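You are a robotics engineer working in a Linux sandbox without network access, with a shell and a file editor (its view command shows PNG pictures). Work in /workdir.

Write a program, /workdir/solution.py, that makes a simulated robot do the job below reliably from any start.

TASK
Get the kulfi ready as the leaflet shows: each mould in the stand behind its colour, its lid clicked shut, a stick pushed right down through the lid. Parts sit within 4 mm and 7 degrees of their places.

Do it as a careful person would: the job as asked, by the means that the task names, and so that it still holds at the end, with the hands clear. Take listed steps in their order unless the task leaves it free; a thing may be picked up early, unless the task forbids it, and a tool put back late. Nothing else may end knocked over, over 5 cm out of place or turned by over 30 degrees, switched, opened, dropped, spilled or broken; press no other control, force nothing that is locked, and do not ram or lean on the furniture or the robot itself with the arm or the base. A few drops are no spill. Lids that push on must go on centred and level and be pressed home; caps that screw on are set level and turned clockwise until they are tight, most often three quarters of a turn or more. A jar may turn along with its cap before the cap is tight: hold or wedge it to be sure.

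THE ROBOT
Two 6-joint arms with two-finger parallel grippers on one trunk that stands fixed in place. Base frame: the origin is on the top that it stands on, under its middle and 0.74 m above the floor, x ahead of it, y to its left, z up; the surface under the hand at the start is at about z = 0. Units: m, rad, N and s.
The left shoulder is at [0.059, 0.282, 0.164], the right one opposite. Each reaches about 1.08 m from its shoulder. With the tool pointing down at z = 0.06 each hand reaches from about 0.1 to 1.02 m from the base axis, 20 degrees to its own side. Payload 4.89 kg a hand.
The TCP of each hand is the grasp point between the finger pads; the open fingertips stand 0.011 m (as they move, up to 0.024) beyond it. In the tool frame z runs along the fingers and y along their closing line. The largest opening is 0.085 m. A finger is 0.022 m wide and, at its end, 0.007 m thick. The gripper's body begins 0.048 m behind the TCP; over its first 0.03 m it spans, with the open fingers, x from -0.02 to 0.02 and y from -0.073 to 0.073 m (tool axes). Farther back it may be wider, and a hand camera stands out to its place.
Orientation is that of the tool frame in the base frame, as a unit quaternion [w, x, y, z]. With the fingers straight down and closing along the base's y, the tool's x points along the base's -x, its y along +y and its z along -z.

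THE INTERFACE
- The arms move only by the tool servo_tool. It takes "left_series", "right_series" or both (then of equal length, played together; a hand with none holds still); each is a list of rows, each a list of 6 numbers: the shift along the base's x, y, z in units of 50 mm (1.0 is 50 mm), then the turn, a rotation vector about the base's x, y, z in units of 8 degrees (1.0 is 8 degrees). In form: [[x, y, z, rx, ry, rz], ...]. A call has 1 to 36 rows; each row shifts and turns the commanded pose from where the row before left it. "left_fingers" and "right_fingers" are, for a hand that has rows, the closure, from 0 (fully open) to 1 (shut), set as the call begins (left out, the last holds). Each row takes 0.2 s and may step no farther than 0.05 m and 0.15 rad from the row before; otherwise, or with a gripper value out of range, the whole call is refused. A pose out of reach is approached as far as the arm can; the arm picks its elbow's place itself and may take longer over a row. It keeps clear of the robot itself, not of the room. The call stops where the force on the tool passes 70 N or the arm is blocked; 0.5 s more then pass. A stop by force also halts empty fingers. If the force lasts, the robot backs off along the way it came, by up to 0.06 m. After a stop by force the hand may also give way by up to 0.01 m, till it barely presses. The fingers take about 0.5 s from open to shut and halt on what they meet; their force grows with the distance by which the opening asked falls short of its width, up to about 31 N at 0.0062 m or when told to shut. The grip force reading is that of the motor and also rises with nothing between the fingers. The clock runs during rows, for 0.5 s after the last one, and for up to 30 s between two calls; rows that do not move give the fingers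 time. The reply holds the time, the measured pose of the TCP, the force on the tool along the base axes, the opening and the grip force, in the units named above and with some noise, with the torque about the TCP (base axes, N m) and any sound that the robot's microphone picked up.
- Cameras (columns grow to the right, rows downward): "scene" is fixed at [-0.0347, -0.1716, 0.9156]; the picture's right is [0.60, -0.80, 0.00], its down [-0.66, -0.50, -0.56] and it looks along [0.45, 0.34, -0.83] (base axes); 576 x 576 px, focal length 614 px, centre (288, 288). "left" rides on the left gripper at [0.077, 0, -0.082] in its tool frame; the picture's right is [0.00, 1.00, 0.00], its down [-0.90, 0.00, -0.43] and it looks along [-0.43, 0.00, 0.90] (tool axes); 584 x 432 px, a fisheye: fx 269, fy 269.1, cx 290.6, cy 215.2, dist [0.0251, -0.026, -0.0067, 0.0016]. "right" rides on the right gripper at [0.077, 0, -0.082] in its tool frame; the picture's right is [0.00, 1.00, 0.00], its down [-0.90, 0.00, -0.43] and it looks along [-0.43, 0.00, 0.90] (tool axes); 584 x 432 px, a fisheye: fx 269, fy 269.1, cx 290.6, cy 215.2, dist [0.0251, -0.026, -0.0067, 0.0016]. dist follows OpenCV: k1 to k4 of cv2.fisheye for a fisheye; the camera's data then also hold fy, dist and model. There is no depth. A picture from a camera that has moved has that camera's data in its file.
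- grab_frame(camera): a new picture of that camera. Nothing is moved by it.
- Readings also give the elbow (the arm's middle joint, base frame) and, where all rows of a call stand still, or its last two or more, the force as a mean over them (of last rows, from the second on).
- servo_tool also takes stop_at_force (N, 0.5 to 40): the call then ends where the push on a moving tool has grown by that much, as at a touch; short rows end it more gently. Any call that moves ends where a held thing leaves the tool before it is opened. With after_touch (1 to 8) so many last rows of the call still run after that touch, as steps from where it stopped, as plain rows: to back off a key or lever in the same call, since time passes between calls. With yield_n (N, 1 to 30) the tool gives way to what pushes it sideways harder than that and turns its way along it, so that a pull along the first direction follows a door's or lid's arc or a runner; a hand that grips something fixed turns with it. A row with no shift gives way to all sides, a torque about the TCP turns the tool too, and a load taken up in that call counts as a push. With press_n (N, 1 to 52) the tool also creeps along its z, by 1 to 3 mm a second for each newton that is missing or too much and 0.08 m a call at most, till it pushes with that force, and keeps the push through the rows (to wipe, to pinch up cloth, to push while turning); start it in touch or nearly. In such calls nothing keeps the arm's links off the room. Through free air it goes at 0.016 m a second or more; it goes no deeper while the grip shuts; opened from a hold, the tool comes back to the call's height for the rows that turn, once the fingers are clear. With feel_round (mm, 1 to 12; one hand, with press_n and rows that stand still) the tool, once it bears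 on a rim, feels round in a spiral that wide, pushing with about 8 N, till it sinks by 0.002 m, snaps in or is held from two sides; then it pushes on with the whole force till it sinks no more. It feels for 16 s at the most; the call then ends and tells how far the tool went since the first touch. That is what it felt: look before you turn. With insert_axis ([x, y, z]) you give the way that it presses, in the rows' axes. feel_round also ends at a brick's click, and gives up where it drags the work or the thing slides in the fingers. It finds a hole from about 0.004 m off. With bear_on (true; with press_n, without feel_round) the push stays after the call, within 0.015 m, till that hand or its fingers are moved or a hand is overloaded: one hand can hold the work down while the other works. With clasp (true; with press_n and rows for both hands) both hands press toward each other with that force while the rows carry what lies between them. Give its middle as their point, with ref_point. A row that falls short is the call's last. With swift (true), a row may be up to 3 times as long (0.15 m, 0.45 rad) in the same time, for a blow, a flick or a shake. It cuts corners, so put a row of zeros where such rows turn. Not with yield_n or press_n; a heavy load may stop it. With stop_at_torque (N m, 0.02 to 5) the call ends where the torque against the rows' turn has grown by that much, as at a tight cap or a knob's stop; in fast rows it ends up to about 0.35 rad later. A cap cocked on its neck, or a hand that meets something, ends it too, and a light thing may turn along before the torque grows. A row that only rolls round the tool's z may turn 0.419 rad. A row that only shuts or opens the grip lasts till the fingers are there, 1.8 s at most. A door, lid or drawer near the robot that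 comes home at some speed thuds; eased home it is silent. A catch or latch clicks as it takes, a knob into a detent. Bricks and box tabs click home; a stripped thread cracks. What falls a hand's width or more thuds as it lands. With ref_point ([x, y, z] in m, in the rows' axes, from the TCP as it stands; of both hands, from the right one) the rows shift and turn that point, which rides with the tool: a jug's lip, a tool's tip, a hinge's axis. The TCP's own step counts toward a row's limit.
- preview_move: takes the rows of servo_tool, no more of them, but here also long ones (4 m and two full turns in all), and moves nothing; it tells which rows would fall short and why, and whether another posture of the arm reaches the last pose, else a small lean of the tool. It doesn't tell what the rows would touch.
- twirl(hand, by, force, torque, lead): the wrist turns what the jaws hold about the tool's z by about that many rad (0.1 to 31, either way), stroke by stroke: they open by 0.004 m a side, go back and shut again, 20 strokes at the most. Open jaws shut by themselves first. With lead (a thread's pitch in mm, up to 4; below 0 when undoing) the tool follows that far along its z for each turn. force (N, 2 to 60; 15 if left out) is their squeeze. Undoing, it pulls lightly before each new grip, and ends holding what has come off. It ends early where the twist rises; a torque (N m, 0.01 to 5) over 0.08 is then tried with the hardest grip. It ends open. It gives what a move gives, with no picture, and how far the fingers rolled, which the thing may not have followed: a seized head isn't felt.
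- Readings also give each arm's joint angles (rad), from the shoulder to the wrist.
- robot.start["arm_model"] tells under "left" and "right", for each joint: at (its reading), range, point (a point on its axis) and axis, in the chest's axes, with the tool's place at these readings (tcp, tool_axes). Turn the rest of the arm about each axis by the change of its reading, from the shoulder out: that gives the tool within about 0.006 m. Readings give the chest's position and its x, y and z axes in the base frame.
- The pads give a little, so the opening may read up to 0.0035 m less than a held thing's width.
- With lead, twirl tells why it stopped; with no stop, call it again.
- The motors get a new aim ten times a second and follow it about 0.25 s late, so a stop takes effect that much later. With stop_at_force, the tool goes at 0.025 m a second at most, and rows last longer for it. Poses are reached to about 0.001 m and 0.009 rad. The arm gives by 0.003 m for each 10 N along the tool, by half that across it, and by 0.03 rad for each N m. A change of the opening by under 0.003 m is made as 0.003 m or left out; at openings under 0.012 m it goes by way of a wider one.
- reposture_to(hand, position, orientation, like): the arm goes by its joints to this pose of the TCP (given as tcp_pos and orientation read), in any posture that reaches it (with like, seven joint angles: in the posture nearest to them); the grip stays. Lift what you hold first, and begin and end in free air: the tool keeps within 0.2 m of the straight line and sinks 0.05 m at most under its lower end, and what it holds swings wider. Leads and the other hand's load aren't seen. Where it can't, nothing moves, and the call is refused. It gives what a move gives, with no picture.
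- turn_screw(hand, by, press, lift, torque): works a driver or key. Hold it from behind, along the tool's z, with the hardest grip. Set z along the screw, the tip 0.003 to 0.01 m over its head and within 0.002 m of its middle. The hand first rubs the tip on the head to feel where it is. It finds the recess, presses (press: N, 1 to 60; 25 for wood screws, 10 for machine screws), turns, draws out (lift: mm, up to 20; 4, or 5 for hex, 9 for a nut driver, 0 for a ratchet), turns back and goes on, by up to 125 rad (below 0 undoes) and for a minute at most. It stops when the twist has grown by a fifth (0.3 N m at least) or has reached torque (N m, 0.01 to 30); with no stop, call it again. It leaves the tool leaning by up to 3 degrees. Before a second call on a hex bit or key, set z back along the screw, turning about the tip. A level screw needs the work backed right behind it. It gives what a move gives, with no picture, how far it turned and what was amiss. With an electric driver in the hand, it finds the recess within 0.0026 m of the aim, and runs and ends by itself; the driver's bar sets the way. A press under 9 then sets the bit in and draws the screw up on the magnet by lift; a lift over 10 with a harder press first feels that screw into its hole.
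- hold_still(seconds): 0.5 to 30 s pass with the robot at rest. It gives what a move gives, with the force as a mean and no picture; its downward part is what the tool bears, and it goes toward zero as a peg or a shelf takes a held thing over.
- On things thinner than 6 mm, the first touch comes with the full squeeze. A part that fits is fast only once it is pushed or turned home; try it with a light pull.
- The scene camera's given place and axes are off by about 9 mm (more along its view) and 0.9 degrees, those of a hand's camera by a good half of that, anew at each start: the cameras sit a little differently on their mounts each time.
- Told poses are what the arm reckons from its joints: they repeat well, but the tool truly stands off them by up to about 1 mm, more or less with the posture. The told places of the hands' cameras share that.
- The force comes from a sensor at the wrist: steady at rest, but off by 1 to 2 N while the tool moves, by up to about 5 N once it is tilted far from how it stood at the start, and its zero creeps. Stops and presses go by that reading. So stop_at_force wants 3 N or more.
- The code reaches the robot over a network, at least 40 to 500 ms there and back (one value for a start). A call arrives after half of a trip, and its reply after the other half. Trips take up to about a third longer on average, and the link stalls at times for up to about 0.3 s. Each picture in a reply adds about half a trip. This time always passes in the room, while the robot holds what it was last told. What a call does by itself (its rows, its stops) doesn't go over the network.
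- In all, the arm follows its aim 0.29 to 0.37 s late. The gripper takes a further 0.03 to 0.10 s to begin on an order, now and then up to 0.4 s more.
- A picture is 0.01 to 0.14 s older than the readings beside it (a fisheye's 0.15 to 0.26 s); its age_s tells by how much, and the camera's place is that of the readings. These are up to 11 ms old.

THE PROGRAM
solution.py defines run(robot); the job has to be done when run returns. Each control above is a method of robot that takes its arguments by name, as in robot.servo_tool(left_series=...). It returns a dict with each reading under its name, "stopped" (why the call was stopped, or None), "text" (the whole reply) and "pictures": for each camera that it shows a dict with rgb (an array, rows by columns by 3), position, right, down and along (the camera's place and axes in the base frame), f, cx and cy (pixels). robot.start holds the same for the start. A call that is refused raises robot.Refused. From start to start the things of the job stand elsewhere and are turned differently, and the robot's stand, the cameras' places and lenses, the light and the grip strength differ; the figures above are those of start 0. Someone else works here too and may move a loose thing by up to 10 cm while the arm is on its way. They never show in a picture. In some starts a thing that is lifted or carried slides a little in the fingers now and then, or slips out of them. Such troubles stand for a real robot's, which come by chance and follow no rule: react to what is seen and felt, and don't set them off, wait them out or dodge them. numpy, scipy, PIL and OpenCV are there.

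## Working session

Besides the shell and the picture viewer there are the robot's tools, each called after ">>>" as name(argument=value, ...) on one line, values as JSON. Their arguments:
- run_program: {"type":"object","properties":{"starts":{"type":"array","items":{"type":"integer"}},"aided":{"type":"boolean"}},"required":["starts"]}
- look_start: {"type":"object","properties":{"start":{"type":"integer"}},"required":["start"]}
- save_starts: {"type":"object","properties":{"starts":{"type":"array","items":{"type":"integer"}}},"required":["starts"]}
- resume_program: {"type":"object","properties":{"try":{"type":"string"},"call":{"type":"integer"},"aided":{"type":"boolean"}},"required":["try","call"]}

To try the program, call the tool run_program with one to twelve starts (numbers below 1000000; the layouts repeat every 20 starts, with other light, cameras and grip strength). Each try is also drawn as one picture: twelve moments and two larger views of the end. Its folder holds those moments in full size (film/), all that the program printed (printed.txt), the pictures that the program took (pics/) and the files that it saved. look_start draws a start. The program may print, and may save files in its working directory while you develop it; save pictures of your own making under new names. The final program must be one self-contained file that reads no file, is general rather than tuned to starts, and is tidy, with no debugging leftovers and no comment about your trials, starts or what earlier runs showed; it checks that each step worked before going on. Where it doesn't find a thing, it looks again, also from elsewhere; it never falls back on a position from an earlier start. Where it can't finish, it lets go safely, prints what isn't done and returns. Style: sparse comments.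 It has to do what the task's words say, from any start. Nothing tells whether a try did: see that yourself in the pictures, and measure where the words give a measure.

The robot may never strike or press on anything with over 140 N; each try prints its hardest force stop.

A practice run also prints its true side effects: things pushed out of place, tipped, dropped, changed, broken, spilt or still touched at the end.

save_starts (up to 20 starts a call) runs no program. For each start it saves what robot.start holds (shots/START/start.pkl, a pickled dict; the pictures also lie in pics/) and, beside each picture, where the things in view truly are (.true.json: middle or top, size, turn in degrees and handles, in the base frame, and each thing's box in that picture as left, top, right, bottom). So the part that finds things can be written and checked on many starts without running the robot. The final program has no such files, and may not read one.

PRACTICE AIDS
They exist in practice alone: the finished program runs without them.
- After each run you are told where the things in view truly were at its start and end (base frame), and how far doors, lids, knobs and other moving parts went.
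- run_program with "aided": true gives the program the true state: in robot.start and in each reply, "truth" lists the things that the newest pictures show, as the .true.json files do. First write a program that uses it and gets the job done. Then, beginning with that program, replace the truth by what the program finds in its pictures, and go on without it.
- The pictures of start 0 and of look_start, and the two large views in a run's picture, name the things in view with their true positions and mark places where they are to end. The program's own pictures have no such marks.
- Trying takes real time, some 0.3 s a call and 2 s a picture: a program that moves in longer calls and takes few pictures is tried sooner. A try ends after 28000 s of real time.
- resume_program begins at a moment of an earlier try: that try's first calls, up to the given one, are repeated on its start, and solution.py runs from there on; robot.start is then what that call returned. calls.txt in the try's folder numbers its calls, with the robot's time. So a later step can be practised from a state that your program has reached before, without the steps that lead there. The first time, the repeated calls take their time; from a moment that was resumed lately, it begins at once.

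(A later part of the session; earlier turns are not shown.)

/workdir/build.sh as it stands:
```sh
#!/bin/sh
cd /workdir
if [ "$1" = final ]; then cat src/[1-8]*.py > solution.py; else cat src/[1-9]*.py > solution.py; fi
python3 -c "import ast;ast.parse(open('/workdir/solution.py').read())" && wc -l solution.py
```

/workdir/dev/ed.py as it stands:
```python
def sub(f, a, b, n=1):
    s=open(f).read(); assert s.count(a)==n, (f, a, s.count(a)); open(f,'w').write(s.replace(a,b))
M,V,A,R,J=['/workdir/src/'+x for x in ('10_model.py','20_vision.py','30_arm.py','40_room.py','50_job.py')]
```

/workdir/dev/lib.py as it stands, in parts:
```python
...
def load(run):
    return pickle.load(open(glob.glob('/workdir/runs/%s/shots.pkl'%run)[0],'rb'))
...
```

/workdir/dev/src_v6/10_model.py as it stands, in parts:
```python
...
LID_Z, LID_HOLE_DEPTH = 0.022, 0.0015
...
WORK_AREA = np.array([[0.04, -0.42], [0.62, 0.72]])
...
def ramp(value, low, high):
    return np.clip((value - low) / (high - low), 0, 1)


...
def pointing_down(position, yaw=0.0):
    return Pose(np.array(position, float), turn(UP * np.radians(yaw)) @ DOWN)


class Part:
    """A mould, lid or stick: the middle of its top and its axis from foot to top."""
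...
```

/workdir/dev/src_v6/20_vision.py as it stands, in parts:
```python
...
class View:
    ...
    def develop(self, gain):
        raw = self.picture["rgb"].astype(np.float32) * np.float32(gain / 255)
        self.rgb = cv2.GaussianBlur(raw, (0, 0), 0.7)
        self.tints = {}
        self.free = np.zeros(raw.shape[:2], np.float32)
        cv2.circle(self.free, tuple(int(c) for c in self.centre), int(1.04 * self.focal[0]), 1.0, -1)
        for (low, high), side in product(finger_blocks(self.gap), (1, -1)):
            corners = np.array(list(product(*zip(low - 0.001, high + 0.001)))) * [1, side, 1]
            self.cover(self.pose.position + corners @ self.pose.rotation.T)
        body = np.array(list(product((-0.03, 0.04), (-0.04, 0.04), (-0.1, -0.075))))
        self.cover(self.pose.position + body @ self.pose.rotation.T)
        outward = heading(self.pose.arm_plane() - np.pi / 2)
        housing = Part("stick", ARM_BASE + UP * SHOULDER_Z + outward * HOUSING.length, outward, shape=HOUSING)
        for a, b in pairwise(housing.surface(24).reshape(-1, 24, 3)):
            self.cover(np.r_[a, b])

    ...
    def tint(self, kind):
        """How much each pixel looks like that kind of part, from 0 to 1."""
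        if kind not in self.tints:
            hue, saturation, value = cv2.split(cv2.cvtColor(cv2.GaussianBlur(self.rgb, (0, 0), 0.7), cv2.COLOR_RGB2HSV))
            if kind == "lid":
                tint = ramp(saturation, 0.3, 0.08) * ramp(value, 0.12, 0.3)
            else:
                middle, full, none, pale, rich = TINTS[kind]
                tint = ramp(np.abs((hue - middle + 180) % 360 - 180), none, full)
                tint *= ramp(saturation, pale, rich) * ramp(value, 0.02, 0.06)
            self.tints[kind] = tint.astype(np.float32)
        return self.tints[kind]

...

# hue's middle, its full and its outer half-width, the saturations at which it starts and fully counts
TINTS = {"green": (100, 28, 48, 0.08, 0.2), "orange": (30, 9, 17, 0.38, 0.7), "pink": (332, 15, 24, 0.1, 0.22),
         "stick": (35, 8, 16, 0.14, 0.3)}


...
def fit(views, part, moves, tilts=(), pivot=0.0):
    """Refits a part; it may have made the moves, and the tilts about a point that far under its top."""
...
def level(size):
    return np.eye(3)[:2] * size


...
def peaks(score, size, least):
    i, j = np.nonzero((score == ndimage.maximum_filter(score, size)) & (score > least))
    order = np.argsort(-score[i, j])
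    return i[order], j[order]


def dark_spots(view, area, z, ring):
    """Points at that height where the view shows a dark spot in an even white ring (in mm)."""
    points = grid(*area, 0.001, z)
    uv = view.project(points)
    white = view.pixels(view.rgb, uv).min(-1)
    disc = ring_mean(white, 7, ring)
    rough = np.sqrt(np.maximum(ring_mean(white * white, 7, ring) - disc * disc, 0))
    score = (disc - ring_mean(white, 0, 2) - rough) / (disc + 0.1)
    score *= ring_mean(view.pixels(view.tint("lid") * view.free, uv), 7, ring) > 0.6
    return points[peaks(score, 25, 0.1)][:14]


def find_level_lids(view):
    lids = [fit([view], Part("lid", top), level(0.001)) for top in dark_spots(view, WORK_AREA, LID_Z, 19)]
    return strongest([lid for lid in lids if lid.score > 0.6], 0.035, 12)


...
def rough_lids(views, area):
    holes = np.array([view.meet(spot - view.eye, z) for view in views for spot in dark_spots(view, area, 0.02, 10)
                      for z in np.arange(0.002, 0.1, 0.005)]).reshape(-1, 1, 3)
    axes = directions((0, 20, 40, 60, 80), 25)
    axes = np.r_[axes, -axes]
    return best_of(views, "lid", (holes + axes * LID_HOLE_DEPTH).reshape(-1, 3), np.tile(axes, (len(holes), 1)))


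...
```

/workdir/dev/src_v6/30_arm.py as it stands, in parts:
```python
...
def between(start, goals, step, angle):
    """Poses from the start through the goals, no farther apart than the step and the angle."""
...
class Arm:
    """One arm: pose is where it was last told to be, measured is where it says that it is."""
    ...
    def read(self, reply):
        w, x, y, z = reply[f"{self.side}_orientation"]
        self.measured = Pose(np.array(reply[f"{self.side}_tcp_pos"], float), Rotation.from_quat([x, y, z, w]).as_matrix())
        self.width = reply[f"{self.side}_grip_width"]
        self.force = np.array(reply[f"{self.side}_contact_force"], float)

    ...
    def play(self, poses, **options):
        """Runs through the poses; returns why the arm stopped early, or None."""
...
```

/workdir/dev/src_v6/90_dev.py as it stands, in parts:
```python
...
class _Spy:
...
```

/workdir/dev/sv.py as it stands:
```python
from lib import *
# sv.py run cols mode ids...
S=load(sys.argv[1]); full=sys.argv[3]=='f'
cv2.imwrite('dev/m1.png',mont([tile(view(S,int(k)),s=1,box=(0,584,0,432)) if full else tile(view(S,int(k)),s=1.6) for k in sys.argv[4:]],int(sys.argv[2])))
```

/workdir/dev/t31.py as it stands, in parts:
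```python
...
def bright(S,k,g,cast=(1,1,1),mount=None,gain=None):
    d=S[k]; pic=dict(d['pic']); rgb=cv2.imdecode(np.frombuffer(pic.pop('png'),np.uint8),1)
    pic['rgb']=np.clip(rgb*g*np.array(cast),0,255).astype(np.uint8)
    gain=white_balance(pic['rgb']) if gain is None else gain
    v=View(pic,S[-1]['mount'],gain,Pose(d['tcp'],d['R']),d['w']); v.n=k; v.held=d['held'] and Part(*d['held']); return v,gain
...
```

```bash
cd /workdir && python3 - <<'E'
exec(open('/workdir/dev/ed.py').read())
sub(V,'''        raw = self.picture["rgb"].astype(np.float32) * np.float32(gain / 255)
        self.rgb = cv2.GaussianBlur(raw, (0, 0), 0.7)
        self.tints = {}
''','''        raw = self.picture["rgb"].astype(np.float32)
        clipped, balanced = ramp(raw, 240, 252), raw * np.float32(gain / 255)
        self.rgb = cv2.GaussianBlur(balanced + clipped * (balanced.max(-1, keepdims=True) - balanced), (0, 0), 0.7)
        self.glare, self.tints = cv2.blur(clipped.max(-1), (3, 3)), {}
''')
sub(V,'''                middle, full, none, pale, rich = TINTS[kind]
                tint = ramp(np.abs((hue - middle + 180) % 360 - 180), none, full)
                tint *= ramp(saturation, pale, rich) * ramp(value, 0.02, 0.06)
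''','''                middle, full, none, pale, rich, drift = TINTS[kind]
                off = (hue - middle + 180) % 360 - 180
                off -= self.glare * np.clip(off, *sorted((0, drift)))
                saturation *= 1 + self.glare * abs(drift) / 30
                tint = ramp(np.abs(off), none, full) * ramp(saturation, pale, rich) * ramp(value, 0.02, 0.06)
''')
sub(V,'''# hue's middle, its full and its outer half-width, the saturations at which it starts and fully counts
TINTS = {"green": (100, 28, 48, 0.08, 0.2), "orange": (30, 9, 17, 0.38, 0.7), "pink": (332, 15, 24, 0.1, 0.22),
         "stick": (35, 8, 16, 0.14, 0.3)}
''','''# hue's middle, its full and outer half-width, the saturations at which it starts and fully counts, its drift in glare
TINTS = {"green": (100, 28, 48, 0.08, 0.2, -20), "orange": (30, 9, 17, 0.38, 0.7, 25),
         "pink": (332, 15, 24, 0.1, 0.22, -30), "stick": (35, 8, 16, 0.14, 0.3, 8)}
''')
E
python3 dev/t31.py
```

```text
034_start1008 1 clip 0.31 [0.99 1.01 1.  ] stand 0.72 off 0 green lids 6 6 [0.83] moulds [0.69 0.65 0.72 0.68 0.62 0.6 ] sticks [0.78 0.73 0.71 0.67 0.66 0.65] near [0.67 0.67 0.67 0.57 0.64 0.6 ]
034_start1008 1.15 clip 0.46 [0.97 1.01 1.02] stand 0.70 off 0 green lids 4 6 [0.82] moulds [0.68 0.65 0.72 0.68 0.62 0.62] sticks [0.77 0.74 0.71 0.66 0.65 0.65] near [0.62 0.64 0.61 0.49 0.6  0.52]
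034_start1008 1.3 clip 0.63 [0.96 1.01 1.03] stand 0.65 off 1 green lids 4 6 [0.79] moulds [0.68 0.65 0.71 0.67 0.63 0.58] sticks [0.74 0.73 0.7  0.65 0.62 0.57] near [0.54 0.59 0.43 0.36 0.56 0.43]
030_start314 1 clip 0.06 [0.95 1.01 1.04] stand 0.71 off 0 green lids 6 6 [0.81] moulds [0.71 0.64 0.74 0.71 0.56 0.55] sticks [0.87 0.77 0.72 0.71 0.66 0.66] near [0.72 0.68 0.68 0.66 0.7  0.61]
030_start314 1.3 clip 0.38 [0.96 1.01 1.03] stand 0.71 off 0 green lids 6 6 [0.81] moulds [0.7  0.65 0.74 0.71 0.56 0.54] sticks [0.86 0.77 0.72 0.71 0.67 0.66] near [0.69 0.68 0.68 0.67 0.65 0.61]
030_start314 1.5 clip 0.54 [0.93 1.01 1.07] stand 0.70 off 0 green lids 6 6 [0.79] moulds [0.71 0.66 0.74 0.72 0.6  0.59] sticks [0.87 0.78 0.73 0.72 0.67 0.67] near [0.66 0.67 0.66 0.67 0.61 0.6 ]
030_start305 1 clip 0.00 [0.89 1.02 1.12] stand 0.72 off 1 green lids 6 6 [0.8] moulds [0.7  0.63 0.74 0.68 0.57 0.56] sticks [0.77 0.67 0.67 0.64 0.62 0.61] near [0.71 0.68 0.69 0.65 0.69 0.63]
030_start305 1.5 clip 0.32 [0.91 1.02 1.09] stand 0.73 off 1 green lids 6 6 [0.8] moulds [0.7  0.64 0.75 0.7  0.55 0.54] sticks [0.76 0.68 0.68 0.65 0.62 0.62] near [0.7  0.69 0.7  0.66 0.65 0.64]
030_start305 1.8 clip 0.50 [0.88 1.02 1.13] stand 0.73 off 1 green lids 4 6 [0.79] moulds [0.7  0.65 0.76 0.71 0.58 0.57] sticks [0.77 0.68 0.68 0.65 0.62 0.61] near [0.67 0.69 0.7  0.67 0.59 0.62]
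029_start207 1 clip 0.00 [0.96 1.01 1.03] stand 0.72 off 1 green lids 6 6 [0.81] moulds [0.69 0.62 0.74 0.67 0.66 0.6 ] sticks [0.8  0.74 0.72 0.7  0.67 0.54] near [0.72 0.7  0.7  0.64]
029_start207 0.6 clip 0.00 [0.96 1.01 1.03] stand 0.70 off 1 green lids 6 6 [0.73] moulds [0.67 0.6  0.72 0.65 0.64 0.57] sticks [0.78 0.73 0.72 0.67 0.64 0.52] near [0.69 0.68 0.67 0.61]
```

```bash
cd /workdir && cat > dev/moves.py <<'E'
import pickle,sys,numpy as np
for run in sys.argv[1:]:
    S=pickle.load(open('/workdir/runs/%s/shots.pkl'%run,'rb'))
    last=None
    for k,d in enumerate(S):
        ms=[(t['name'][:4],t['centre'],t.get('tilt')) for t in d['truth'] or [] if t['name'].endswith('mould') and t['centre'][1]>d['stand'][1]+0.13] if d['stand'] is not None else []
        if k<27: print(k,'call',d['call'],np.round(d['tcp'],2),d['held'] and d['held'][0],' '.join('%s(%d %d t%s)'%(n,c[0]*1e3,c[1]*1e3,t) for n,c,t in ms))
E
python3 dev/moves.py 034_start1003; sed -n 160,192p runs/034_start1003/log.txt | cut -c1-210
```

```text
0 call 5 [0.29 0.13 0.36] None 
1 call 8 [ 0.21 -0.12  0.27] None 
2 call 11 [ 0.19 -0.14  0.16] None 
3 call 14 [ 0.19 -0.1   0.16] None 
4 call 17 [ 0.19 -0.12  0.11] None 
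5 call 20 [ 0.29 -0.07  0.2 ] None 
6 call 23 [ 0.29 -0.17  0.2 ] None 
7 call 85 [0.22 0.36 0.12] None gree(312 435 t0) gree(201 510 t0) oran(203 358 t0) oran(311 511 t0) pink(202 434 t0) pink(313 359 t0)
8 call 89 [0.2  0.36 0.08] None gree(312 435 t0) gree(201 510 t0) oran(203 358 t0) oran(311 511 t0) pink(202 434 t0) pink(313 359 t0)
9 call 95 [0.27 0.16 0.14] orange gree(312 435 t0) gree(201 510 t0) oran(311 511 t0) pink(202 434 t0) pink(313 359 t0)
10 call 103 [0.28 0.16 0.13] None gree(312 435 t0) gree(201 510 t0) oran(311 511 t0) pink(202 434 t0) pink(313 359 t0)
11 call 107 [0.35 0.51 0.12] None gree(312 435 t0) gree(201 510 t0) oran(311 511 t0) pink(202 434 t0) pink(268 439 t84)
12 call 111 [0.31 0.51 0.08] None gree(312 435 t0) gree(201 510 t0) oran(311 511 t0) pink(202 434 t0) pink(268 439 t84)
13 call 118 [0.2  0.16 0.14] orange gree(312 435 t0) gree(201 510 t0) pink(202 434 t0) pink(268 439 t84)
14 call 126 [0.23 0.16 0.13] None gree(312 435 t0) gree(201 510 t0) pink(202 434 t0) pink(268 439 t84)
15 call 130 [0.34 0.45 0.12] None gree(312 435 t0) gree(201 510 t0) pink(202 434 t0) pink(268 439 t84)
16 call 134 [0.31 0.43 0.08] None gree(312 435 t0) gree(201 510 t0) pink(202 434 t0) pink(268 439 t84)
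17 call 140 [0.27 0.23 0.14] green gree(201 510 t0) pink(202 434 t0) pink(268 439 t84)
18 call 148 [0.31 0.23 0.13] None gree(201 510 t0) pink(202 434 t0) pink(268 439 t84)
19 call 152 [0.22 0.51 0.12] None gree(201 510 t0) pink(202 434 t0) pink(268 439 t84)
20 call 156 [0.2  0.51 0.08] None gree(201 510 t0) pink(202 434 t0) pink(268 439 t84)
21 call 162 [0.2  0.24 0.14] green pink(202 434 t0) pink(268 439 t84)
22 call 170 [0.22 0.24 0.13] None pink(202 434 t0) pink(268 439 t84)
23 call 174 [0.35 0.36 0.12] None pink(202 434 t0) pink(268 439 t84)
24 call 179 [0.35 0.36 0.2 ] None pink(202 434 t0) pink(268 439 t84)
25 call 182 [0.35 0.36 0.2 ] None pink(202 434 t0) pink(268 439 t84)
26 call 185 [0.35 0.36 0.2 ] None pink(202 434 t0) pink(268 439 t84)
>> fetch [green] call 148
    plan_grasp [green[(201.1 509.7 83.0) L s0.71]] -> G[P[(201.1 509.7 79.2) lean1,15 tw-3] lean15 d4 gap62] 
>> pick [G[P[(201.1 509.7 79.2) lean1,15 tw-3] lean15 d4 gap62], []] call 149
      #151 t158 rows12  -> (224.3 507.4 123.1) w62.0 g0 F[-0.1, 0.5, -0.2]  
    LOOK V19 P[(224.3 507.4 123.1) lean1,15 tw-3] held None green mould [0.201, 0.51, 0.046] t0 z[0.009, 0.083] | pink mould [0.202, 0.434, 0.046] t0 z[0.009, 0.083]
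    fit [[V19], green[(201.1 509.7 83.0) L s0.71]] -> green[(201.9 508.3 83.0) L s0.80] 
      #154 t161 rows5  -> (201.8 507.8 115.4) w62.0 g0 F[-0.3, 0.3, -0.4]  
      #155 t164 rows9 {'stop_at_force': 5} -> (201.6 508.1 78.9) w62.0 g0 F[-0.1, 0.2, 0.1]  
    LOOK V20 P[(201.6 508.1 78.9) lean1,15 tw-3] held None green mould [0.201, 0.51, 0.046] t0 z[0.009, 0.083] | pink mould [0.202, 0.434, 0.046] t0 z[0.009, 0.083]
    fit [[V19, V20], green[(201.9 508.3 83.0) L s0.80]] -> green[(201.2 508.7 83.0) L s0.74] 
      #157 t166 rows2  -> (201.6 508.1 79.2) w42.0 g40 F[-0.6, 0.4, -0.7]  
      #158 t167 rows4  -> (201.6 507.3 99.2) w42.0 g40 F[0.1, 0.4, -1.4]  
    plan_placing [[green, 1]] -> [P[(200.2 237.8 138.2) lean0,15 tw-0], P[(200.2 237.8 78.2) lean0,15 tw-0]] 
      #161 t172 rows18  -> (200.4 237.7 138.3) w42.0 g40 F[-0.3, 0.7, -0.9]  
    LOOK V21 P[(200.4 237.7 138.3) lean-0,15 tw0] held green[(1.4 0.0 -3.6) t165/-0 s0.00] green mould [0.199, 0.238, 0.105] t1 z[0.068, 0.143] | green mould [0.272, 0.234, 0.045] t0 z[0.008, 0.082]
>> seat_mould [[green, 1], V21, P[(200.2 237.8 78.2) lean0,15 tw-0]] call 162
    fit_stand [V21, Stand[222.6 161.4 266.8 s0.71]] -> Stand[222.6 161.4 266.7 s0.67] 
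      #164 t174 rows3  -> (200.4 237.7 138.3) w42.0 g40 F[-0.3, 0.6, -1.0]  
      #165 t178 rows15 {'stop_at_force': 5} -> (200.9 237.7 78.0) w42.0 g40 F[0.1, 0.5, 0.5] stopped in row 14 (left hand): the force on the tool changed by as muc 
      #166 t180 rows2  -> (201.0 237.7 77.9) w56.0 g0 F[-0.2, 0.1, -0.1]  
      #167 t181 rows5  -> (200.1 237.8 122.8) w56.0 g0 F[0.1, 0.3, -1.0]  
      #169 t184 rows5  -> (224.4 238.5 133.0) w56.0 g0 F[-0.7, 0.2, -0.6]  
    LOOK V22 P[(224.4 238.5 133.0) lean-0,15 tw0] held None green mould [0.2, 0.238, 0.045] t0 z[0.008, 0.082] | green mould [0.272, 0.234, 0.045] t0 z[0.008, 0.082]
    fit [[V22], green[(200.0 237.8 82.0) L s0.00]] -> green[(200.3 237.4 82.0) L s0.70] 
== ADVANCE call 170 ('pink', 0) 111100 held None [12, 12, 12, 12, 12]
>> fetch [pink] call 170
    plan_grasp [pink[(315.3 360.3 83.0) L s0.56]] -> G[P[(315.3 360.3 79.2) lean0,-0 tw-3] lean0 d4 gap62] 
>> pick [G[P[(315.3 360.3 79.2) lean0,-0 tw-3] lean0 d4 gap62], []] call 171
      #173 t187 rows9  -> (349.2 358.7 123.1) w62.0 g0 F[-0.7, 0.3, -0.1]  
    LOOK V23 P[(349.2 358.7 123.1) lean-0,0 tw-3] held None pink mould [0.268, 0.439, 0.028] t84 z[-0.006, 0.061] | green mould [0.272, 0.234, 0.045] t0 z[0.008, 0.082]
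    fit [[V23], pink[(315.3 360.3 83.0) L s0.56]] -> pink[(320.7 359.4 83.0) L s0.18] 
!! pick the pink isn't where it was
!! fetch the pink isn't where it was
```

```bash
cd /workdir && grep -n "LOOK V10 \|LOOK V11 " runs/034_start1003/log.txt | cut -c1-60; awk '/LOOK V10 /,/LOOK V11 /' runs/034_start1003/log.txt | cut -c1-220; sed -n 100,110p runs/034_start1003/calls.txt | cut -c1-900; python3 dev/moves.py 029_start203 | sed -n 8,27p
```

```text
106:    LOOK V10 P[(279.8 159.5 132.9) lean-0,30 tw0] held N
113:    LOOK V11 P[(346.3 508.5 123.3) lean0,0 tw-3] held No
    LOOK V10 P[(279.8 159.5 132.9) lean-0,30 tw0] held None orange mould [0.267, 0.159, 0.045] t0 z[0.008, 0.082] | kulfi stand [0.223, 0.162, 0.022] t0 z[0.0, 0.044]
    fit [[V10], orange[(267.6 159.0 82.0) L s0.00]] -> orange[(268.0 158.0 82.0) L s0.76] 
== ADVANCE call 103 ('orange', 1) 001000 held None [12, 12, 12, 12, 12]
>> fetch [orange] call 103
    plan_grasp [orange[(311.2 510.4 83.0) L s0.74]] -> G[P[(311.2 510.4 79.2) lean0,-0 tw-3] lean0 d4 gap62] 
>> pick [G[P[(311.2 510.4 79.2) lean0,-0 tw-3] lean0 d4 gap62], []] call 104
      #106 t97 rows15  -> (346.3 508.5 123.3) w61.5 g0 F[0.2, 0.5, -0.3]  
    LOOK V11 P[(346.3 508.5 123.3) lean0,0 tw-3] held None orange mould [0.311, 0.511, 0.046] t0 z[0.009, 0.083] | green mould [0.312, 0.435, 0.046] t0 z[0.009, 0.083]
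100 90.3 s servo_tool
101 90.5 s preview_move
102 92.3 s servo_tool
103 92.6 s grab_frame
104 93.2 s preview_move
105 93.4 s preview_move
106 97.3 s servo_tool
107 97.7 s grab_frame
108 98.2 s preview_move
109 100.0 s servo_tool
110 102.6 s servo_tool
7 call 91 [0.21 0.36 0.12] None gree(312 435 t0) gree(201 510 t0) oran(203 358 t0) oran(311 511 t0) pink(202 434 t0) pink(313 359 t0)
8 call 95 [0.2  0.36 0.08] None gree(312 435 t0) gree(201 510 t0) oran(203 358 t0) oran(311 511 t0) pink(202 434 t0) pink(313 359 t0)
9 call 101 [0.27 0.16 0.14] orange gree(312 435 t0) gree(201 510 t0) oran(311 511 t0) pink(202 434 t0) pink(313 359 t0)
10 call 109 [0.28 0.16 0.13] None gree(312 435 t0) gree(201 510 t0) oran(311 511 t0) pink(202 434 t0) pink(313 359 t0)
11 call 113 [0.35 0.51 0.12] None gree(312 435 t0) gree(201 510 t0) oran(311 511 t0) pink(202 434 t0) pink(313 359 t0)
12 call 117 [0.31 0.51 0.08] None gree(312 435 t0) gree(201 510 t0) oran(311 511 t0) pink(202 434 t0) pink(313 359 t0)
13 call 123 [0.2  0.16 0.14] orange gree(312 435 t0) gree(201 510 t0) pink(202 434 t0) pink(313 359 t0)
14 call 131 [0.23 0.16 0.13] None gree(312 435 t0) gree(201 510 t0) pink(202 434 t0) pink(313 359 t0)
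15 call 135 [0.35 0.43 0.12] None gree(312 435 t0) gree(201 510 t0) pink(202 434 t0) pink(313 359 t0)
16 call 139 [0.31 0.43 0.08] None gree(312 435 t0) gree(201 510 t0) pink(202 434 t0) pink(313 359 t0)
17 call 145 [0.27 0.23 0.14] green gree(201 510 t0) pink(202 434 t0) pink(313 359 t0)
18 call 153 [0.31 0.24 0.13] None gree(201 510 t0) pink(202 434 t0) pink(313 359 t0)
19 call 157 [0.22 0.51 0.12] None gree(201 510 t0) pink(231 435 t84) pink(313 359 t0)
20 call 161 [0.2  0.51 0.08] None gree(201 510 t0) pink(231 435 t84) pink(313 359 t0)
21 call 167 [0.2  0.24 0.14] green pink(231 435 t84) pink(313 359 t0)
22 call 175 [0.22 0.24 0.13] None pink(231 435 t84) pink(313 359 t0)
23 call 179 [0.35 0.36 0.12] None pink(231 435 t84) pink(313 359 t0)
24 call 183 [0.31 0.36 0.08] None pink(231 435 t84) pink(313 359 t0)
25 call 189 [0.26 0.08 0.14] pink pink(231 435 t84)
26 call 197 [0.3  0.09 0.13] None pink(231 435 t84)
```

```bash
cd /workdir && cat src/10_model.py src/30_arm.py > solution.py && cat >> solution.py <<'E'

def run(robot):
    arm = Arm(robot, "left")
    arm.gap = 0.062
    start = arm.pose
    goal = pointing_down((0.3463, 0.5085, start.position[2]), -3)
    for pose in between(start, [goal], 0.025, 0.2):
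        arm.play([pose])
        r = robot.grab_frame(camera="scene")
        print(np.round(arm.measured.position, 3), arm.force, [(t['name'][:4], t['centre'], t.get('tilt')) for t in r['truth'] if t['name'] == 'pink mould'])
E
echo ok
```

```text
ok
```

>>> resume_program(try="034_start1003", call=103, aided=true)

```text
start 1003: the program ran to its end; ended at 114 s after 30 calls; force stops 0; side effects: none; picture: runs/038_start1003/film.png
truly, at the start (base frame, m): kulfi stand middle [0.223, 0.162, 0.022], turned -93.0 degrees; green mould middle [0.312, 0.435, 0.046], turned -89.0 degrees; bamboo stick middle [0.327, -0.021, 0.064], turned -90.0 degrees; green mould middle [0.201, 0.51, 0.046], turned -89.0 degrees; bamboo stick middle [0.327, -0.057, 0.064], turned -90.0 degrees; orange mould middle [0.203, 0.358, 0.046], turned -89.0 degrees; bamboo stick middle [0.327, -0.093, 0.064], turned -90.0 degrees; orange mould middle [0.311, 0.511, 0.046], turned -89.0 degrees; bamboo stick middle [0.327, -0.129, 0.064], turned -90.0 degrees; pink mould middle [0.202, 0.434, 0.046], turned -89.0 degrees; bamboo stick middle [0.327, -0.165, 0.064], turned -90.0 degrees; pink mould middle [0.313, 0.359, 0.046], turned -89.0 degrees; bamboo stick middle [0.327, -0.201, 0.064], turned -90.0 degrees; mould lid middle [0.159, -0.031, 0.016], turned 90.0 degrees; mould lid middle [0.159, -0.111, 0.016], turned 90.0 degrees; mould lid middle [0.159, -0.191, 0.016], turned 90.0 degrees
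truly, at the end (base frame, m): kulfi stand middle [0.223, 0.162, 0.022], turned -93.0 degrees; green mould middle [0.312, 0.435, 0.046], turned -89.0 degrees; bamboo stick middle [0.327, -0.021, 0.064], turned -90.0 degrees; green mould middle [0.201, 0.51, 0.046], turned -89.0 degrees; bamboo stick middle [0.327, -0.057, 0.064], turned -90.0 degrees; orange mould middle [0.267, 0.159, 0.045], turned -86.0 degrees; bamboo stick middle [0.327, -0.093, 0.064], turned -90.0 degrees; orange mould middle [0.311, 0.511, 0.046], turned -89.0 degrees; bamboo stick middle [0.327, -0.129, 0.064], turned -90.0 degrees; pink mould middle [0.202, 0.434, 0.046], turned -89.0 degrees; bamboo stick middle [0.327, -0.165, 0.064], turned -90.0 degrees; pink mould middle [0.268, 0.439, 0.028], turned 25.0 degrees; bamboo stick middle [0.327, -0.201, 0.064], turned -90.0 degrees; mould lid middle [0.159, -0.031, 0.016], turned 90.0 degrees; mould lid middle [0.159, -0.111, 0.016], turned 90.0 degrees; mould lid middle [0.159, -0.191, 0.016], turned 90.0 degrees
[0.284 0.182 0.133] [ 0.1  0.3 -0.6] [('pink', [0.202, 0.434, 0.046], 0), ('pink', [0.313, 0.359, 0.046], 0)]
[0.288 0.205 0.133] [0.4 0.5 0. ] [('pink', [0.202, 0.434, 0.046], 0), ('pink', [0.313, 0.359, 0.046], 0)]
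[0.292 0.228 0.133] [-0.6 -0.2  0.1] [('pink', [0.202, 0.434, 0.046], 0), ('pink', [0.313, 0.359, 0.046], 0)]
[0.297 0.252 0.133] [-0.5  0.6 -0.4] [('pink', [0.202, 0.434, 0.046], 0), ('pink', [0.313, 0.359, 0.046], 0)]
[0.302 0.276 0.133] [-0.3  0.3 -1.1] [('pink', [0.202, 0.434, 0.046], 0), ('pink', [0.313, 0.359, 0.046], 0)]
[0.306 0.299 0.133] [ 0.4  0.1 -0.2] [('pink', [0.202, 0.434, 0.046], 0), ('pink', [0.264, 0.4, 0.048], 32)]
[0.31  0.322 0.133] [-0.4 -0.2 -0.3] [('pink', [0.202, 0.434, 0.046], 0), ('pink', [0.268, 0.439, 0.028], 84)]
[0.315 0.345 0.133] [ 0.   0.8 -0.3] [('pink', [0.202, 0.434, 0.046], 0), ('pink', [0.268, 0.439, 0.028], 84)]
[0.319 0.369 0.133] [-0.9  0.3  0. ] [('pink', [0.202, 0.434, 0.046], 0), ('pink', [0.268, 0.439, 0.028], 84)]
[0.324 0.392 0.133] [-0.2 -0.6 -0.1] [('pink', [0.202, 0.434, 0.046], 0), ('pink', [0.268, 0.439, 0.028], 84)]
[0.328 0.415 0.133] [-1.3  0.  -0.6] [('pink', [0.202, 0.434, 0.046], 0), ('pink', [0.268, 0.439, 0.028], 84)]
[0.332 0.439 0.133] [-0.5  0.2 -0.5] [('pink', [0.202, 0.434, 0.046], 0), ('pink', [0.268, 0.439, 0.028], 84)]
[0.336 0.462 0.133] [-0.5  0.2 -0.5] [('pink', [0.202, 0.434, 0.046], 0), ('pink', [0.268, 0.439, 0.028], 84)]
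[0.342 0.485 0.133] [-0.6  0.  -1.3] [('pink', [0.202, 0.434, 0.046], 0), ('pink', [0.268, 0.439, 0.028], 84)]
[0.346 0.509 0.133] [-0.7 -0.5  0. ] [('pink', [0.202, 0.434, 0.046], 0), ('pink', [0.268, 0.439, 0.028], 84)]
```

```bash
cd /workdir && python3 - <<'E'
exec(open('/workdir/dev/ed.py').read())
sub(V,'''def dark_spots(view, area, z, ring):''','''def dark_spots(view, area, z, ring, most):''')
sub(V,'''    return points[peaks(score, 25, 0.1)][:14]''','''    return points[peaks(score, 25, 0.1)][:most]''')
sub(V,'''dark_spots(view, WORK_AREA, LID_Z, 19)]''','''dark_spots(view, WORK_AREA, LID_Z, 19, 24)]''')
sub(V,'''dark_spots(view, area, 0.02, 10)''','''dark_spots(view, area, 0.02, 10, 14)''')
E
cat > dev/t32.py <<'E'
exec(open('/workdir/dev/t31.py').read().split("for run,gs")[0])
for run,g in (('034_start1008',1),('034_start1008',1.15),('034_start1008',1.3),('030_start305',1.8)):
    S=load(run); v,gain=bright(S,0,g)
    sp=dark_spots(v,WORK_AREA,LID_Z,19,99)
    print(run,g,len(sp),[(np.round(p[:2]*1e3).tolist(),round(fit([v],Part('lid',p),level(0.001)).score,2)) for p in sp[:10]])
E
python3 dev/t32.py
```

```text
034_start1008 1 99 [([209.0, -30.0], 0.8), ([288.0, -31.0], 0.8), ([209.0, -110.0], 0.76), ([40.0, 267.0], 0.16), ([288.0, -110.0], 0.74), ([40.0, -39.0], 0.23), ([209.0, -189.0], 0.68), ([385.0, -353.0], 0.35), ([288.0, -190.0], 0.65), ([367.0, -396.0], 0.38)]
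034_start1008 1.15 99 [([209.0, -30.0], 0.77), ([288.0, -31.0], 0.77), ([40.0, 267.0], 0.2), ([209.0, -110.0], 0.73), ([40.0, -39.0], 0.26), ([288.0, -110.0], 0.69), ([107.0, 375.0], 0.41), ([385.0, -353.0], 0.38), ([367.0, -396.0], 0.41), ([443.0, -298.0], 0.42)]
034_start1008 1.3 99 [([40.0, 267.0], 0.2), ([209.0, -30.0], 0.74), ([288.0, -31.0], 0.74), ([209.0, -110.0], 0.69), ([40.0, -39.0], 0.27), ([107.0, 375.0], 0.47), ([367.0, -396.0], 0.38), ([385.0, -353.0], 0.31), ([288.0, -110.0], 0.65), ([443.0, -298.0], 0.45)]
030_start305 1.8 95 [([40.0, 273.0], 0.21), ([209.0, -30.0], 0.78), ([289.0, -30.0], 0.77), ([209.0, -109.0], 0.71), ([40.0, -24.0], 0.34), ([386.0, -352.0], 0.4), ([367.0, -394.0], 0.41), ([289.0, -109.0], 0.71), ([417.0, -263.0], 0.26), ([529.0, 69.0], 0.4)]
```

```bash
cd /workdir && python3 - <<'E'
exec(open('/workdir/dev/ed.py').read())
sub(V,'''def dark_spots(view, area, z, ring, most):''','''def dark_spots(view, area, z, ring):''')
sub(V,'''    return points[peaks(score, 25, 0.1)][:most]''','''    return points[peaks(score, 25, 0.1)][:14]''')
sub(V,'''dark_spots(view, WORK_AREA, LID_Z, 19, 24)]''','''dark_spots(view, WORK_AREA, LID_Z, 19)]''')
sub(V,'''dark_spots(view, area, 0.02, 10, 14)''','''dark_spots(view, area, 0.02, 10)''')
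E
cat > dev/extra.py <<'E'
_get0 = _Spy.__getattr__
def _get(s, n):
    f = _get0(s, n)
    if n != 'grab_frame': return f
    def call(**k):
        d = f(**k)
        g = 1.15 * 238 / np.median(s.start['pictures']['left']['rgb'][:250, 80:500].mean(-1))
        p = d['pictures']['left']; p['rgb'] = np.clip(p['rgb'] * g, 0, 255).astype(np.uint8)
        return d
    return call
_Spy.__getattr__ = _get
E
./build.sh
```

```text
1905 solution.py
```

>>> run_program(starts=[1008,305,1002,34], aided=true)

```text
start 1008: the program ran to its end; ended at 913 s after 528 calls; force stops 0; side effects: none; picture: runs/039_start1008/film.png
truly, at the start (base frame, m): kulfi stand middle [0.297, 0.175, 0.022], turned 165.0 degrees; green mould middle [0.341, 0.447, 0.046], turned -83.0 degrees; bamboo stick middle [0.377, -0.021, 0.064], turned -90.0 degrees; green mould middle [0.223, 0.509, 0.046], turned -83.0 degrees; bamboo stick middle [0.377, -0.057, 0.064], turned -90.0 degrees; orange mould middle [0.243, 0.345, 0.046], turned 171.0 degrees; bamboo stick middle [0.377, -0.093, 0.064], turned -90.0 degrees; orange mould middle [0.347, 0.523, 0.046], turned 152.0 degrees; bamboo stick middle [0.377, -0.129, 0.064], turned -90.0 degrees; pink mould middle [0.232, 0.433, 0.046], turned -83.0 degrees; bamboo stick middle [0.377, -0.165, 0.064], turned -90.0 degrees; pink mould middle [0.356, 0.358, 0.046], turned 36.0 degrees; bamboo stick middle [0.377, -0.201, 0.064], turned -90.0 degrees; mould lid middle [0.209, -0.031, 0.016], turned 90.0 degrees; mould lid middle [0.209, -0.111, 0.016], turned 90.0 degrees; mould lid middle [0.209, -0.191, 0.016], turned 90.0 degrees
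truly, at the end (base frame, m): kulfi stand middle [0.297, 0.175, 0.022], turned 165.0 degrees; green mould middle [0.359, 0.113, 0.045], turned -84.0 degrees; bamboo stick middle [0.287, 0.131, 0.083], turned -143.0 degrees; green mould middle [0.376, 0.183, 0.045], turned -83.0 degrees; bamboo stick middle [0.306, 0.201, 0.083], turned -146.0 degrees; orange mould middle [0.287, 0.132, 0.045], turned -158.0 degrees; bamboo stick middle [0.36, 0.113, 0.083], turned -146.0 degrees; orange mould middle [0.305, 0.201, 0.045], turned 151.0 degrees; bamboo stick middle [0.377, 0.183, 0.083], turned -146.0 degrees; pink mould middle [0.232, 0.22, 0.045], turned -81.0 degrees; bamboo stick middle [0.213, 0.149, 0.083], turned -42.0 degrees; pink mould middle [0.213, 0.15, 0.045], turned 92.0 degrees; bamboo stick middle [0.233, 0.22, 0.083], turned -86.0 degrees; mould lid middle [0.305, 0.201, 0.079], turned 109.0 degrees; mould lid middle [0.376, 0.183, 0.079], turned 109.0 degrees; mould lid middle [0.232, 0.22, 0.079], turned 109.0 degrees
setback: the pink isn't where it was
all six are ready

start 305: the program ran to its end; ended at 743 s after 539 calls; force stops 0; side effects: none; picture: runs/039_start305/film.png
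truly, at the start (base frame, m): kulfi stand middle [0.269, 0.163, 0.022], turned -89.0 degrees; green mould middle [0.343, 0.422, 0.046], turned -90.0 degrees; bamboo stick middle [0.377, -0.021, 0.064], turned -90.0 degrees; green mould middle [0.233, 0.498, 0.046], turned -90.0 degrees; bamboo stick middle [0.377, -0.057, 0.064], turned -90.0 degrees; orange mould middle [0.233, 0.346, 0.046], turned -90.0 degrees; bamboo stick middle [0.377, -0.093, 0.064], turned -90.0 degrees; orange mould middle [0.343, 0.498, 0.046], turned -90.0 degrees; bamboo stick middle [0.377, -0.129, 0.064], turned -90.0 degrees; pink mould middle [0.233, 0.422, 0.046], turned -90.0 degrees; bamboo stick middle [0.377, -0.165, 0.064], turned -90.0 degrees; pink mould middle [0.338, 0.333, 0.046], turned -160.0 degrees; bamboo stick middle [0.377, -0.201, 0.064], turned -90.0 degrees; mould lid middle [0.209, -0.031, 0.016], turned 90.0 degrees; mould lid middle [0.209, -0.111, 0.016], turned 90.0 degrees; mould lid middle [0.209, -0.191, 0.016], turned 90.0 degrees
truly, at the end (base frame, m): kulfi stand middle [0.27, 0.163, 0.022], turned -89.0 degrees; green mould middle [0.313, 0.238, 0.045], turned -90.0 degrees; bamboo stick middle [0.313, 0.162, 0.083], turned -135.0 degrees; green mould middle [0.242, 0.238, 0.045], turned -91.0 degrees; bamboo stick middle [0.243, 0.163, 0.083], turned -32.0 degrees; orange mould middle [0.313, 0.163, 0.045], turned -91.0 degrees; bamboo stick middle [0.314, 0.238, 0.083], turned -45.0 degrees; orange mould middle [0.242, 0.164, 0.045], turned -91.0 degrees; bamboo stick middle [0.242, 0.238, 0.083], turned -31.0 degrees; pink mould middle [0.243, 0.088, 0.045], turned -91.0 degrees; bamboo stick middle [0.314, 0.088, 0.083], turned -31.0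 degrees; pink mould middle [0.315, 0.088, 0.045], turned -161.0 degrees; bamboo stick middle [0.243, 0.087, 0.083], turned -92.0 degrees; mould lid middle [0.242, 0.164, 0.079], turned 90.0 degrees; mould lid middle [0.242, 0.238, 0.079], turned 120.0 degrees; mould lid middle [0.243, 0.088, 0.079], turned 89.0 degrees
all six are ready

start 1002: the program ran to its end; ended at 59 s after 34 calls; force stops 0; side effects: none; picture: runs/039_start1002/film.png
truly, at the start (base frame, m): kulfi stand middle [0.347, 0.198, 0.022], turned -91.0 degrees; green mould middle [0.403, 0.467, 0.046], turned -88.0 degrees; bamboo stick middle [0.427, 0.029, 0.064], turned -90.0 degrees; green mould middle [0.291, 0.54, 0.046], turned -88.0 degrees; bamboo stick middle [0.427, -0.007, 0.064], turned -90.0 degrees; orange mould middle [0.295, 0.388, 0.046], turned -88.0 degrees; bamboo stick middle [0.427, -0.043, 0.064], turned -90.0 degrees; orange mould middle [0.401, 0.543, 0.046], turned -88.0 degrees; bamboo stick middle [0.427, -0.079, 0.064], turned -90.0 degrees; pink mould middle [0.293, 0.464, 0.046], turned -88.0 degrees; bamboo stick middle [0.427, -0.115, 0.064], turned -90.0 degrees; pink mould middle [0.405, 0.391, 0.046], turned -88.0 degrees; bamboo stick middle [0.427, -0.151, 0.064], turned -90.0 degrees; mould lid middle [0.259, 0.019, 0.016], turned 90.0 degrees; mould lid middle [0.259, -0.061, 0.016], turned 90.0 degrees; mould lid middle [0.259, -0.141, 0.016], turned 90.0 degrees
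truly, at the end (base frame, m): kulfi stand middle [0.347, 0.198, 0.022], turned -91.0 degrees; green mould middle [0.403, 0.467, 0.046], turned -88.0 degrees; bamboo stick middle [0.427, 0.029, 0.064], turned -90.0 degrees; green mould middle [0.291, 0.54, 0.046], turned -88.0 degrees; bamboo stick middle [0.427, -0.007, 0.064], turned -90.0 degrees; orange mould middle [0.295, 0.388, 0.046], turned -88.0 degrees; bamboo stick middle [0.427, -0.043, 0.064], turned -90.0 degrees; orange mould middle [0.401, 0.543, 0.046], turned -88.0 degrees; bamboo stick middle [0.427, -0.079, 0.064], turned -90.0 degrees; pink mould middle [0.293, 0.464, 0.046], turned -88.0 degrees; bamboo stick middle [0.427, -0.115, 0.064], turned -90.0 degrees; pink mould middle [0.405, 0.391, 0.046], turned -88.0 degrees; bamboo stick middle [0.427, -0.151, 0.064], turned -90.0 degrees; mould lid middle [0.259, 0.019, 0.016], turned 90.0 degrees; mould lid middle [0.259, -0.061, 0.016], turned 90.0 degrees; mould lid middle [0.259, -0.141, 0.016], turned 90.0 degrees
setback: the lids can't be seen
setback: the lids can't be seen
setback: the lids can't be seen
not done: green place 1: no mould; green place 2: no mould; orange place 1: no mould; orange place 2: no mould; pink place 1: no mould; pink place 2: no mould

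start 34: the program ran to its end; ended at 676 s after 526 calls; force stops 0; side effects: none; picture: runs/039_start34/film.png
truly, at the start (base frame, m): kulfi stand middle [0.337, 0.196, 0.022], turned -95.0 degrees; green mould middle [0.398, 0.456, 0.046], turned -95.0 degrees; bamboo stick middle [0.427, 0.029, 0.064], turned -90.0 degrees; green mould middle [0.295, 0.54, 0.046], turned -95.0 degrees; bamboo stick middle [0.427, -0.007, 0.064], turned -90.0 degrees; orange mould middle [0.283, 0.389, 0.046], turned -95.0 degrees; bamboo stick middle [0.427, -0.043, 0.064], turned -90.0 degrees; orange mould middle [0.404, 0.532, 0.046], turned -95.0 degrees; bamboo stick middle [0.427, -0.079, 0.064], turned -90.0 degrees; pink mould middle [0.289, 0.465, 0.046], turned -95.0 degrees; bamboo stick middle [0.427, -0.115, 0.064], turned -90.0 degrees; pink mould middle [0.381, 0.375, 0.046], turned 113.0 degrees; bamboo stick middle [0.427, -0.151, 0.064], turned -90.0 degrees; mould lid middle [0.259, 0.019, 0.016], turned 90.0 degrees; mould lid middle [0.259, -0.061, 0.016], turned 90.0 degrees; mould lid middle [0.259, -0.141, 0.016], turned 90.0 degrees
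truly, at the end (base frame, m): kulfi stand middle [0.337, 0.196, 0.022], turned -95.0 degrees; green mould middle [0.388, 0.267, 0.045], turned -83.0 degrees; bamboo stick middle [0.382, 0.192, 0.083], turned -40.0 degrees; green mould middle [0.316, 0.273, 0.045], turned -89.0 degrees; bamboo stick middle [0.309, 0.199, 0.083], turned -131.0 degrees; orange mould middle [0.382, 0.192, 0.045], turned -89.0 degrees; bamboo stick middle [0.389, 0.267, 0.083], turned -41.0 degrees; orange mould middle [0.309, 0.199, 0.045], turned -88.0 degrees; bamboo stick middle [0.317, 0.274, 0.083], turned -122.0 degrees; bamboo stick middle [0.303, 0.123, 0.083], turned -124.0 degrees; bamboo stick middle [0.374, 0.117, 0.083], turned -80.0 degrees; mould lid middle [0.309, 0.199, 0.079], turned 96.0 degrees; mould lid middle [0.316, 0.273, 0.079], turned 126.0 degrees; mould lid middle [0.303, 0.123, 0.079], turned 111.0 degrees; mould lid middle [0.382, 0.192, 0.079], turned 104.0 degrees; mould lid middle [0.388, 0.267, 0.08], turned 126.0 degrees
setback: stopped in row 6 (left hand): the held thing left the tool; the commanded pose is now the measured one
all six are ready
```

```bash
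cd /workdir && rm dev/extra.py; grep -v "^      #" runs/039_start1002/log.txt | cut -c1-250 | head -12; dev/tr.sh 039_start1008 200 | head -8; python3 dev/sv.py 039_start1002 3 f 0 1 2 && echo ok
```

```text
>> prepare [] call 0
    LOOK V0 P[(290.2 129.5 360.4) lean-0,-0 tw0] held None bamboo stick [0.427, 0.029, 0.064] t0 z[0.009, 0.119] | kulfi stand [0.347, 0.198, 0.022] t0 z[0.0, 0.044]
    find_level_lids [V0] -> [lid[(251.2 23.9 22.0) L s0.69]] 0.7s
    LOOK V1 P[(330.0 329.5 359.6) lean0,-0 tw0] held None orange mould [0.295, 0.388, 0.046] t0 z[0.009, 0.083] | pink mould [0.405, 0.391, 0.046] t0 z[0.009, 0.083]
    find_level_lids [V1] -> [] 0.7s
    LOOK V2 P[(330.1 -80.4 360.1) lean-0,-0 tw0] held None bamboo stick [0.427, -0.079, 0.064] t0 z[0.009, 0.119] | bamboo stick [0.427, -0.115, 0.064] t0 z[0.009, 0.119]
    find_level_lids [V2] -> [lid[(251.0 -135.9 22.0) L s0.75], lid[(331.2 -136.7 22.0) L s0.73]] 0.8s
!! prepare the lids can't be seen
>> prepare [] call 11
    LOOK V3 P[(290.2 129.5 360.4) lean-0,-0 tw0] held None bamboo stick [0.427, 0.029, 0.064] t0 z[0.009, 0.119] | kulfi stand [0.347, 0.198, 0.022] t0 z[0.0, 0.044]
    find_level_lids [V3] -> [lid[(251.2 23.7 22.0) L s0.66]] 0.8s
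    LOOK V4 P[(330.2 329.9 360.1) lean0,-0 tw0] held None orange mould [0.295, 0.388, 0.046] t0 z[0.009, 0.083] | pink mould [0.405, 0.391, 0.046] t0 z[0.009, 0.083]
129 == ADVANCE call 115 ('pink', 0) 111100  [12, 12, 12, 12, 12]
131 plan_grasp [pink[(357.6 355.7 83.0) L s0.62]] -> G[P[(357.6 355.7 79.2) tw0] lean0 d4 gap62]
134 LOOK V23 P[(391.8 355.6 122.7) tw0]  pink [0.283, 0.422, 0.028] t84 z[-0.001, 0.056]
135 fit [[V23], pink[(357.6 355.7 83.0) L s0.62]] -> pink[(359.6 362.3 83.0) L s0.14]
138 !!! the pink isn't where it was
149 find_parts  -> [pink[(310.8 396.5 33.1) t84/-42 s0.60], pink[(229.7 433.1 83.0) L s0.48]] 3.8s
152    survey  -> [V24, V25, V26] 13.8s
193 == ADVANCE call 167 ('pink', 0) 111101  [12, 12, 12, 12, 12]
ok
```

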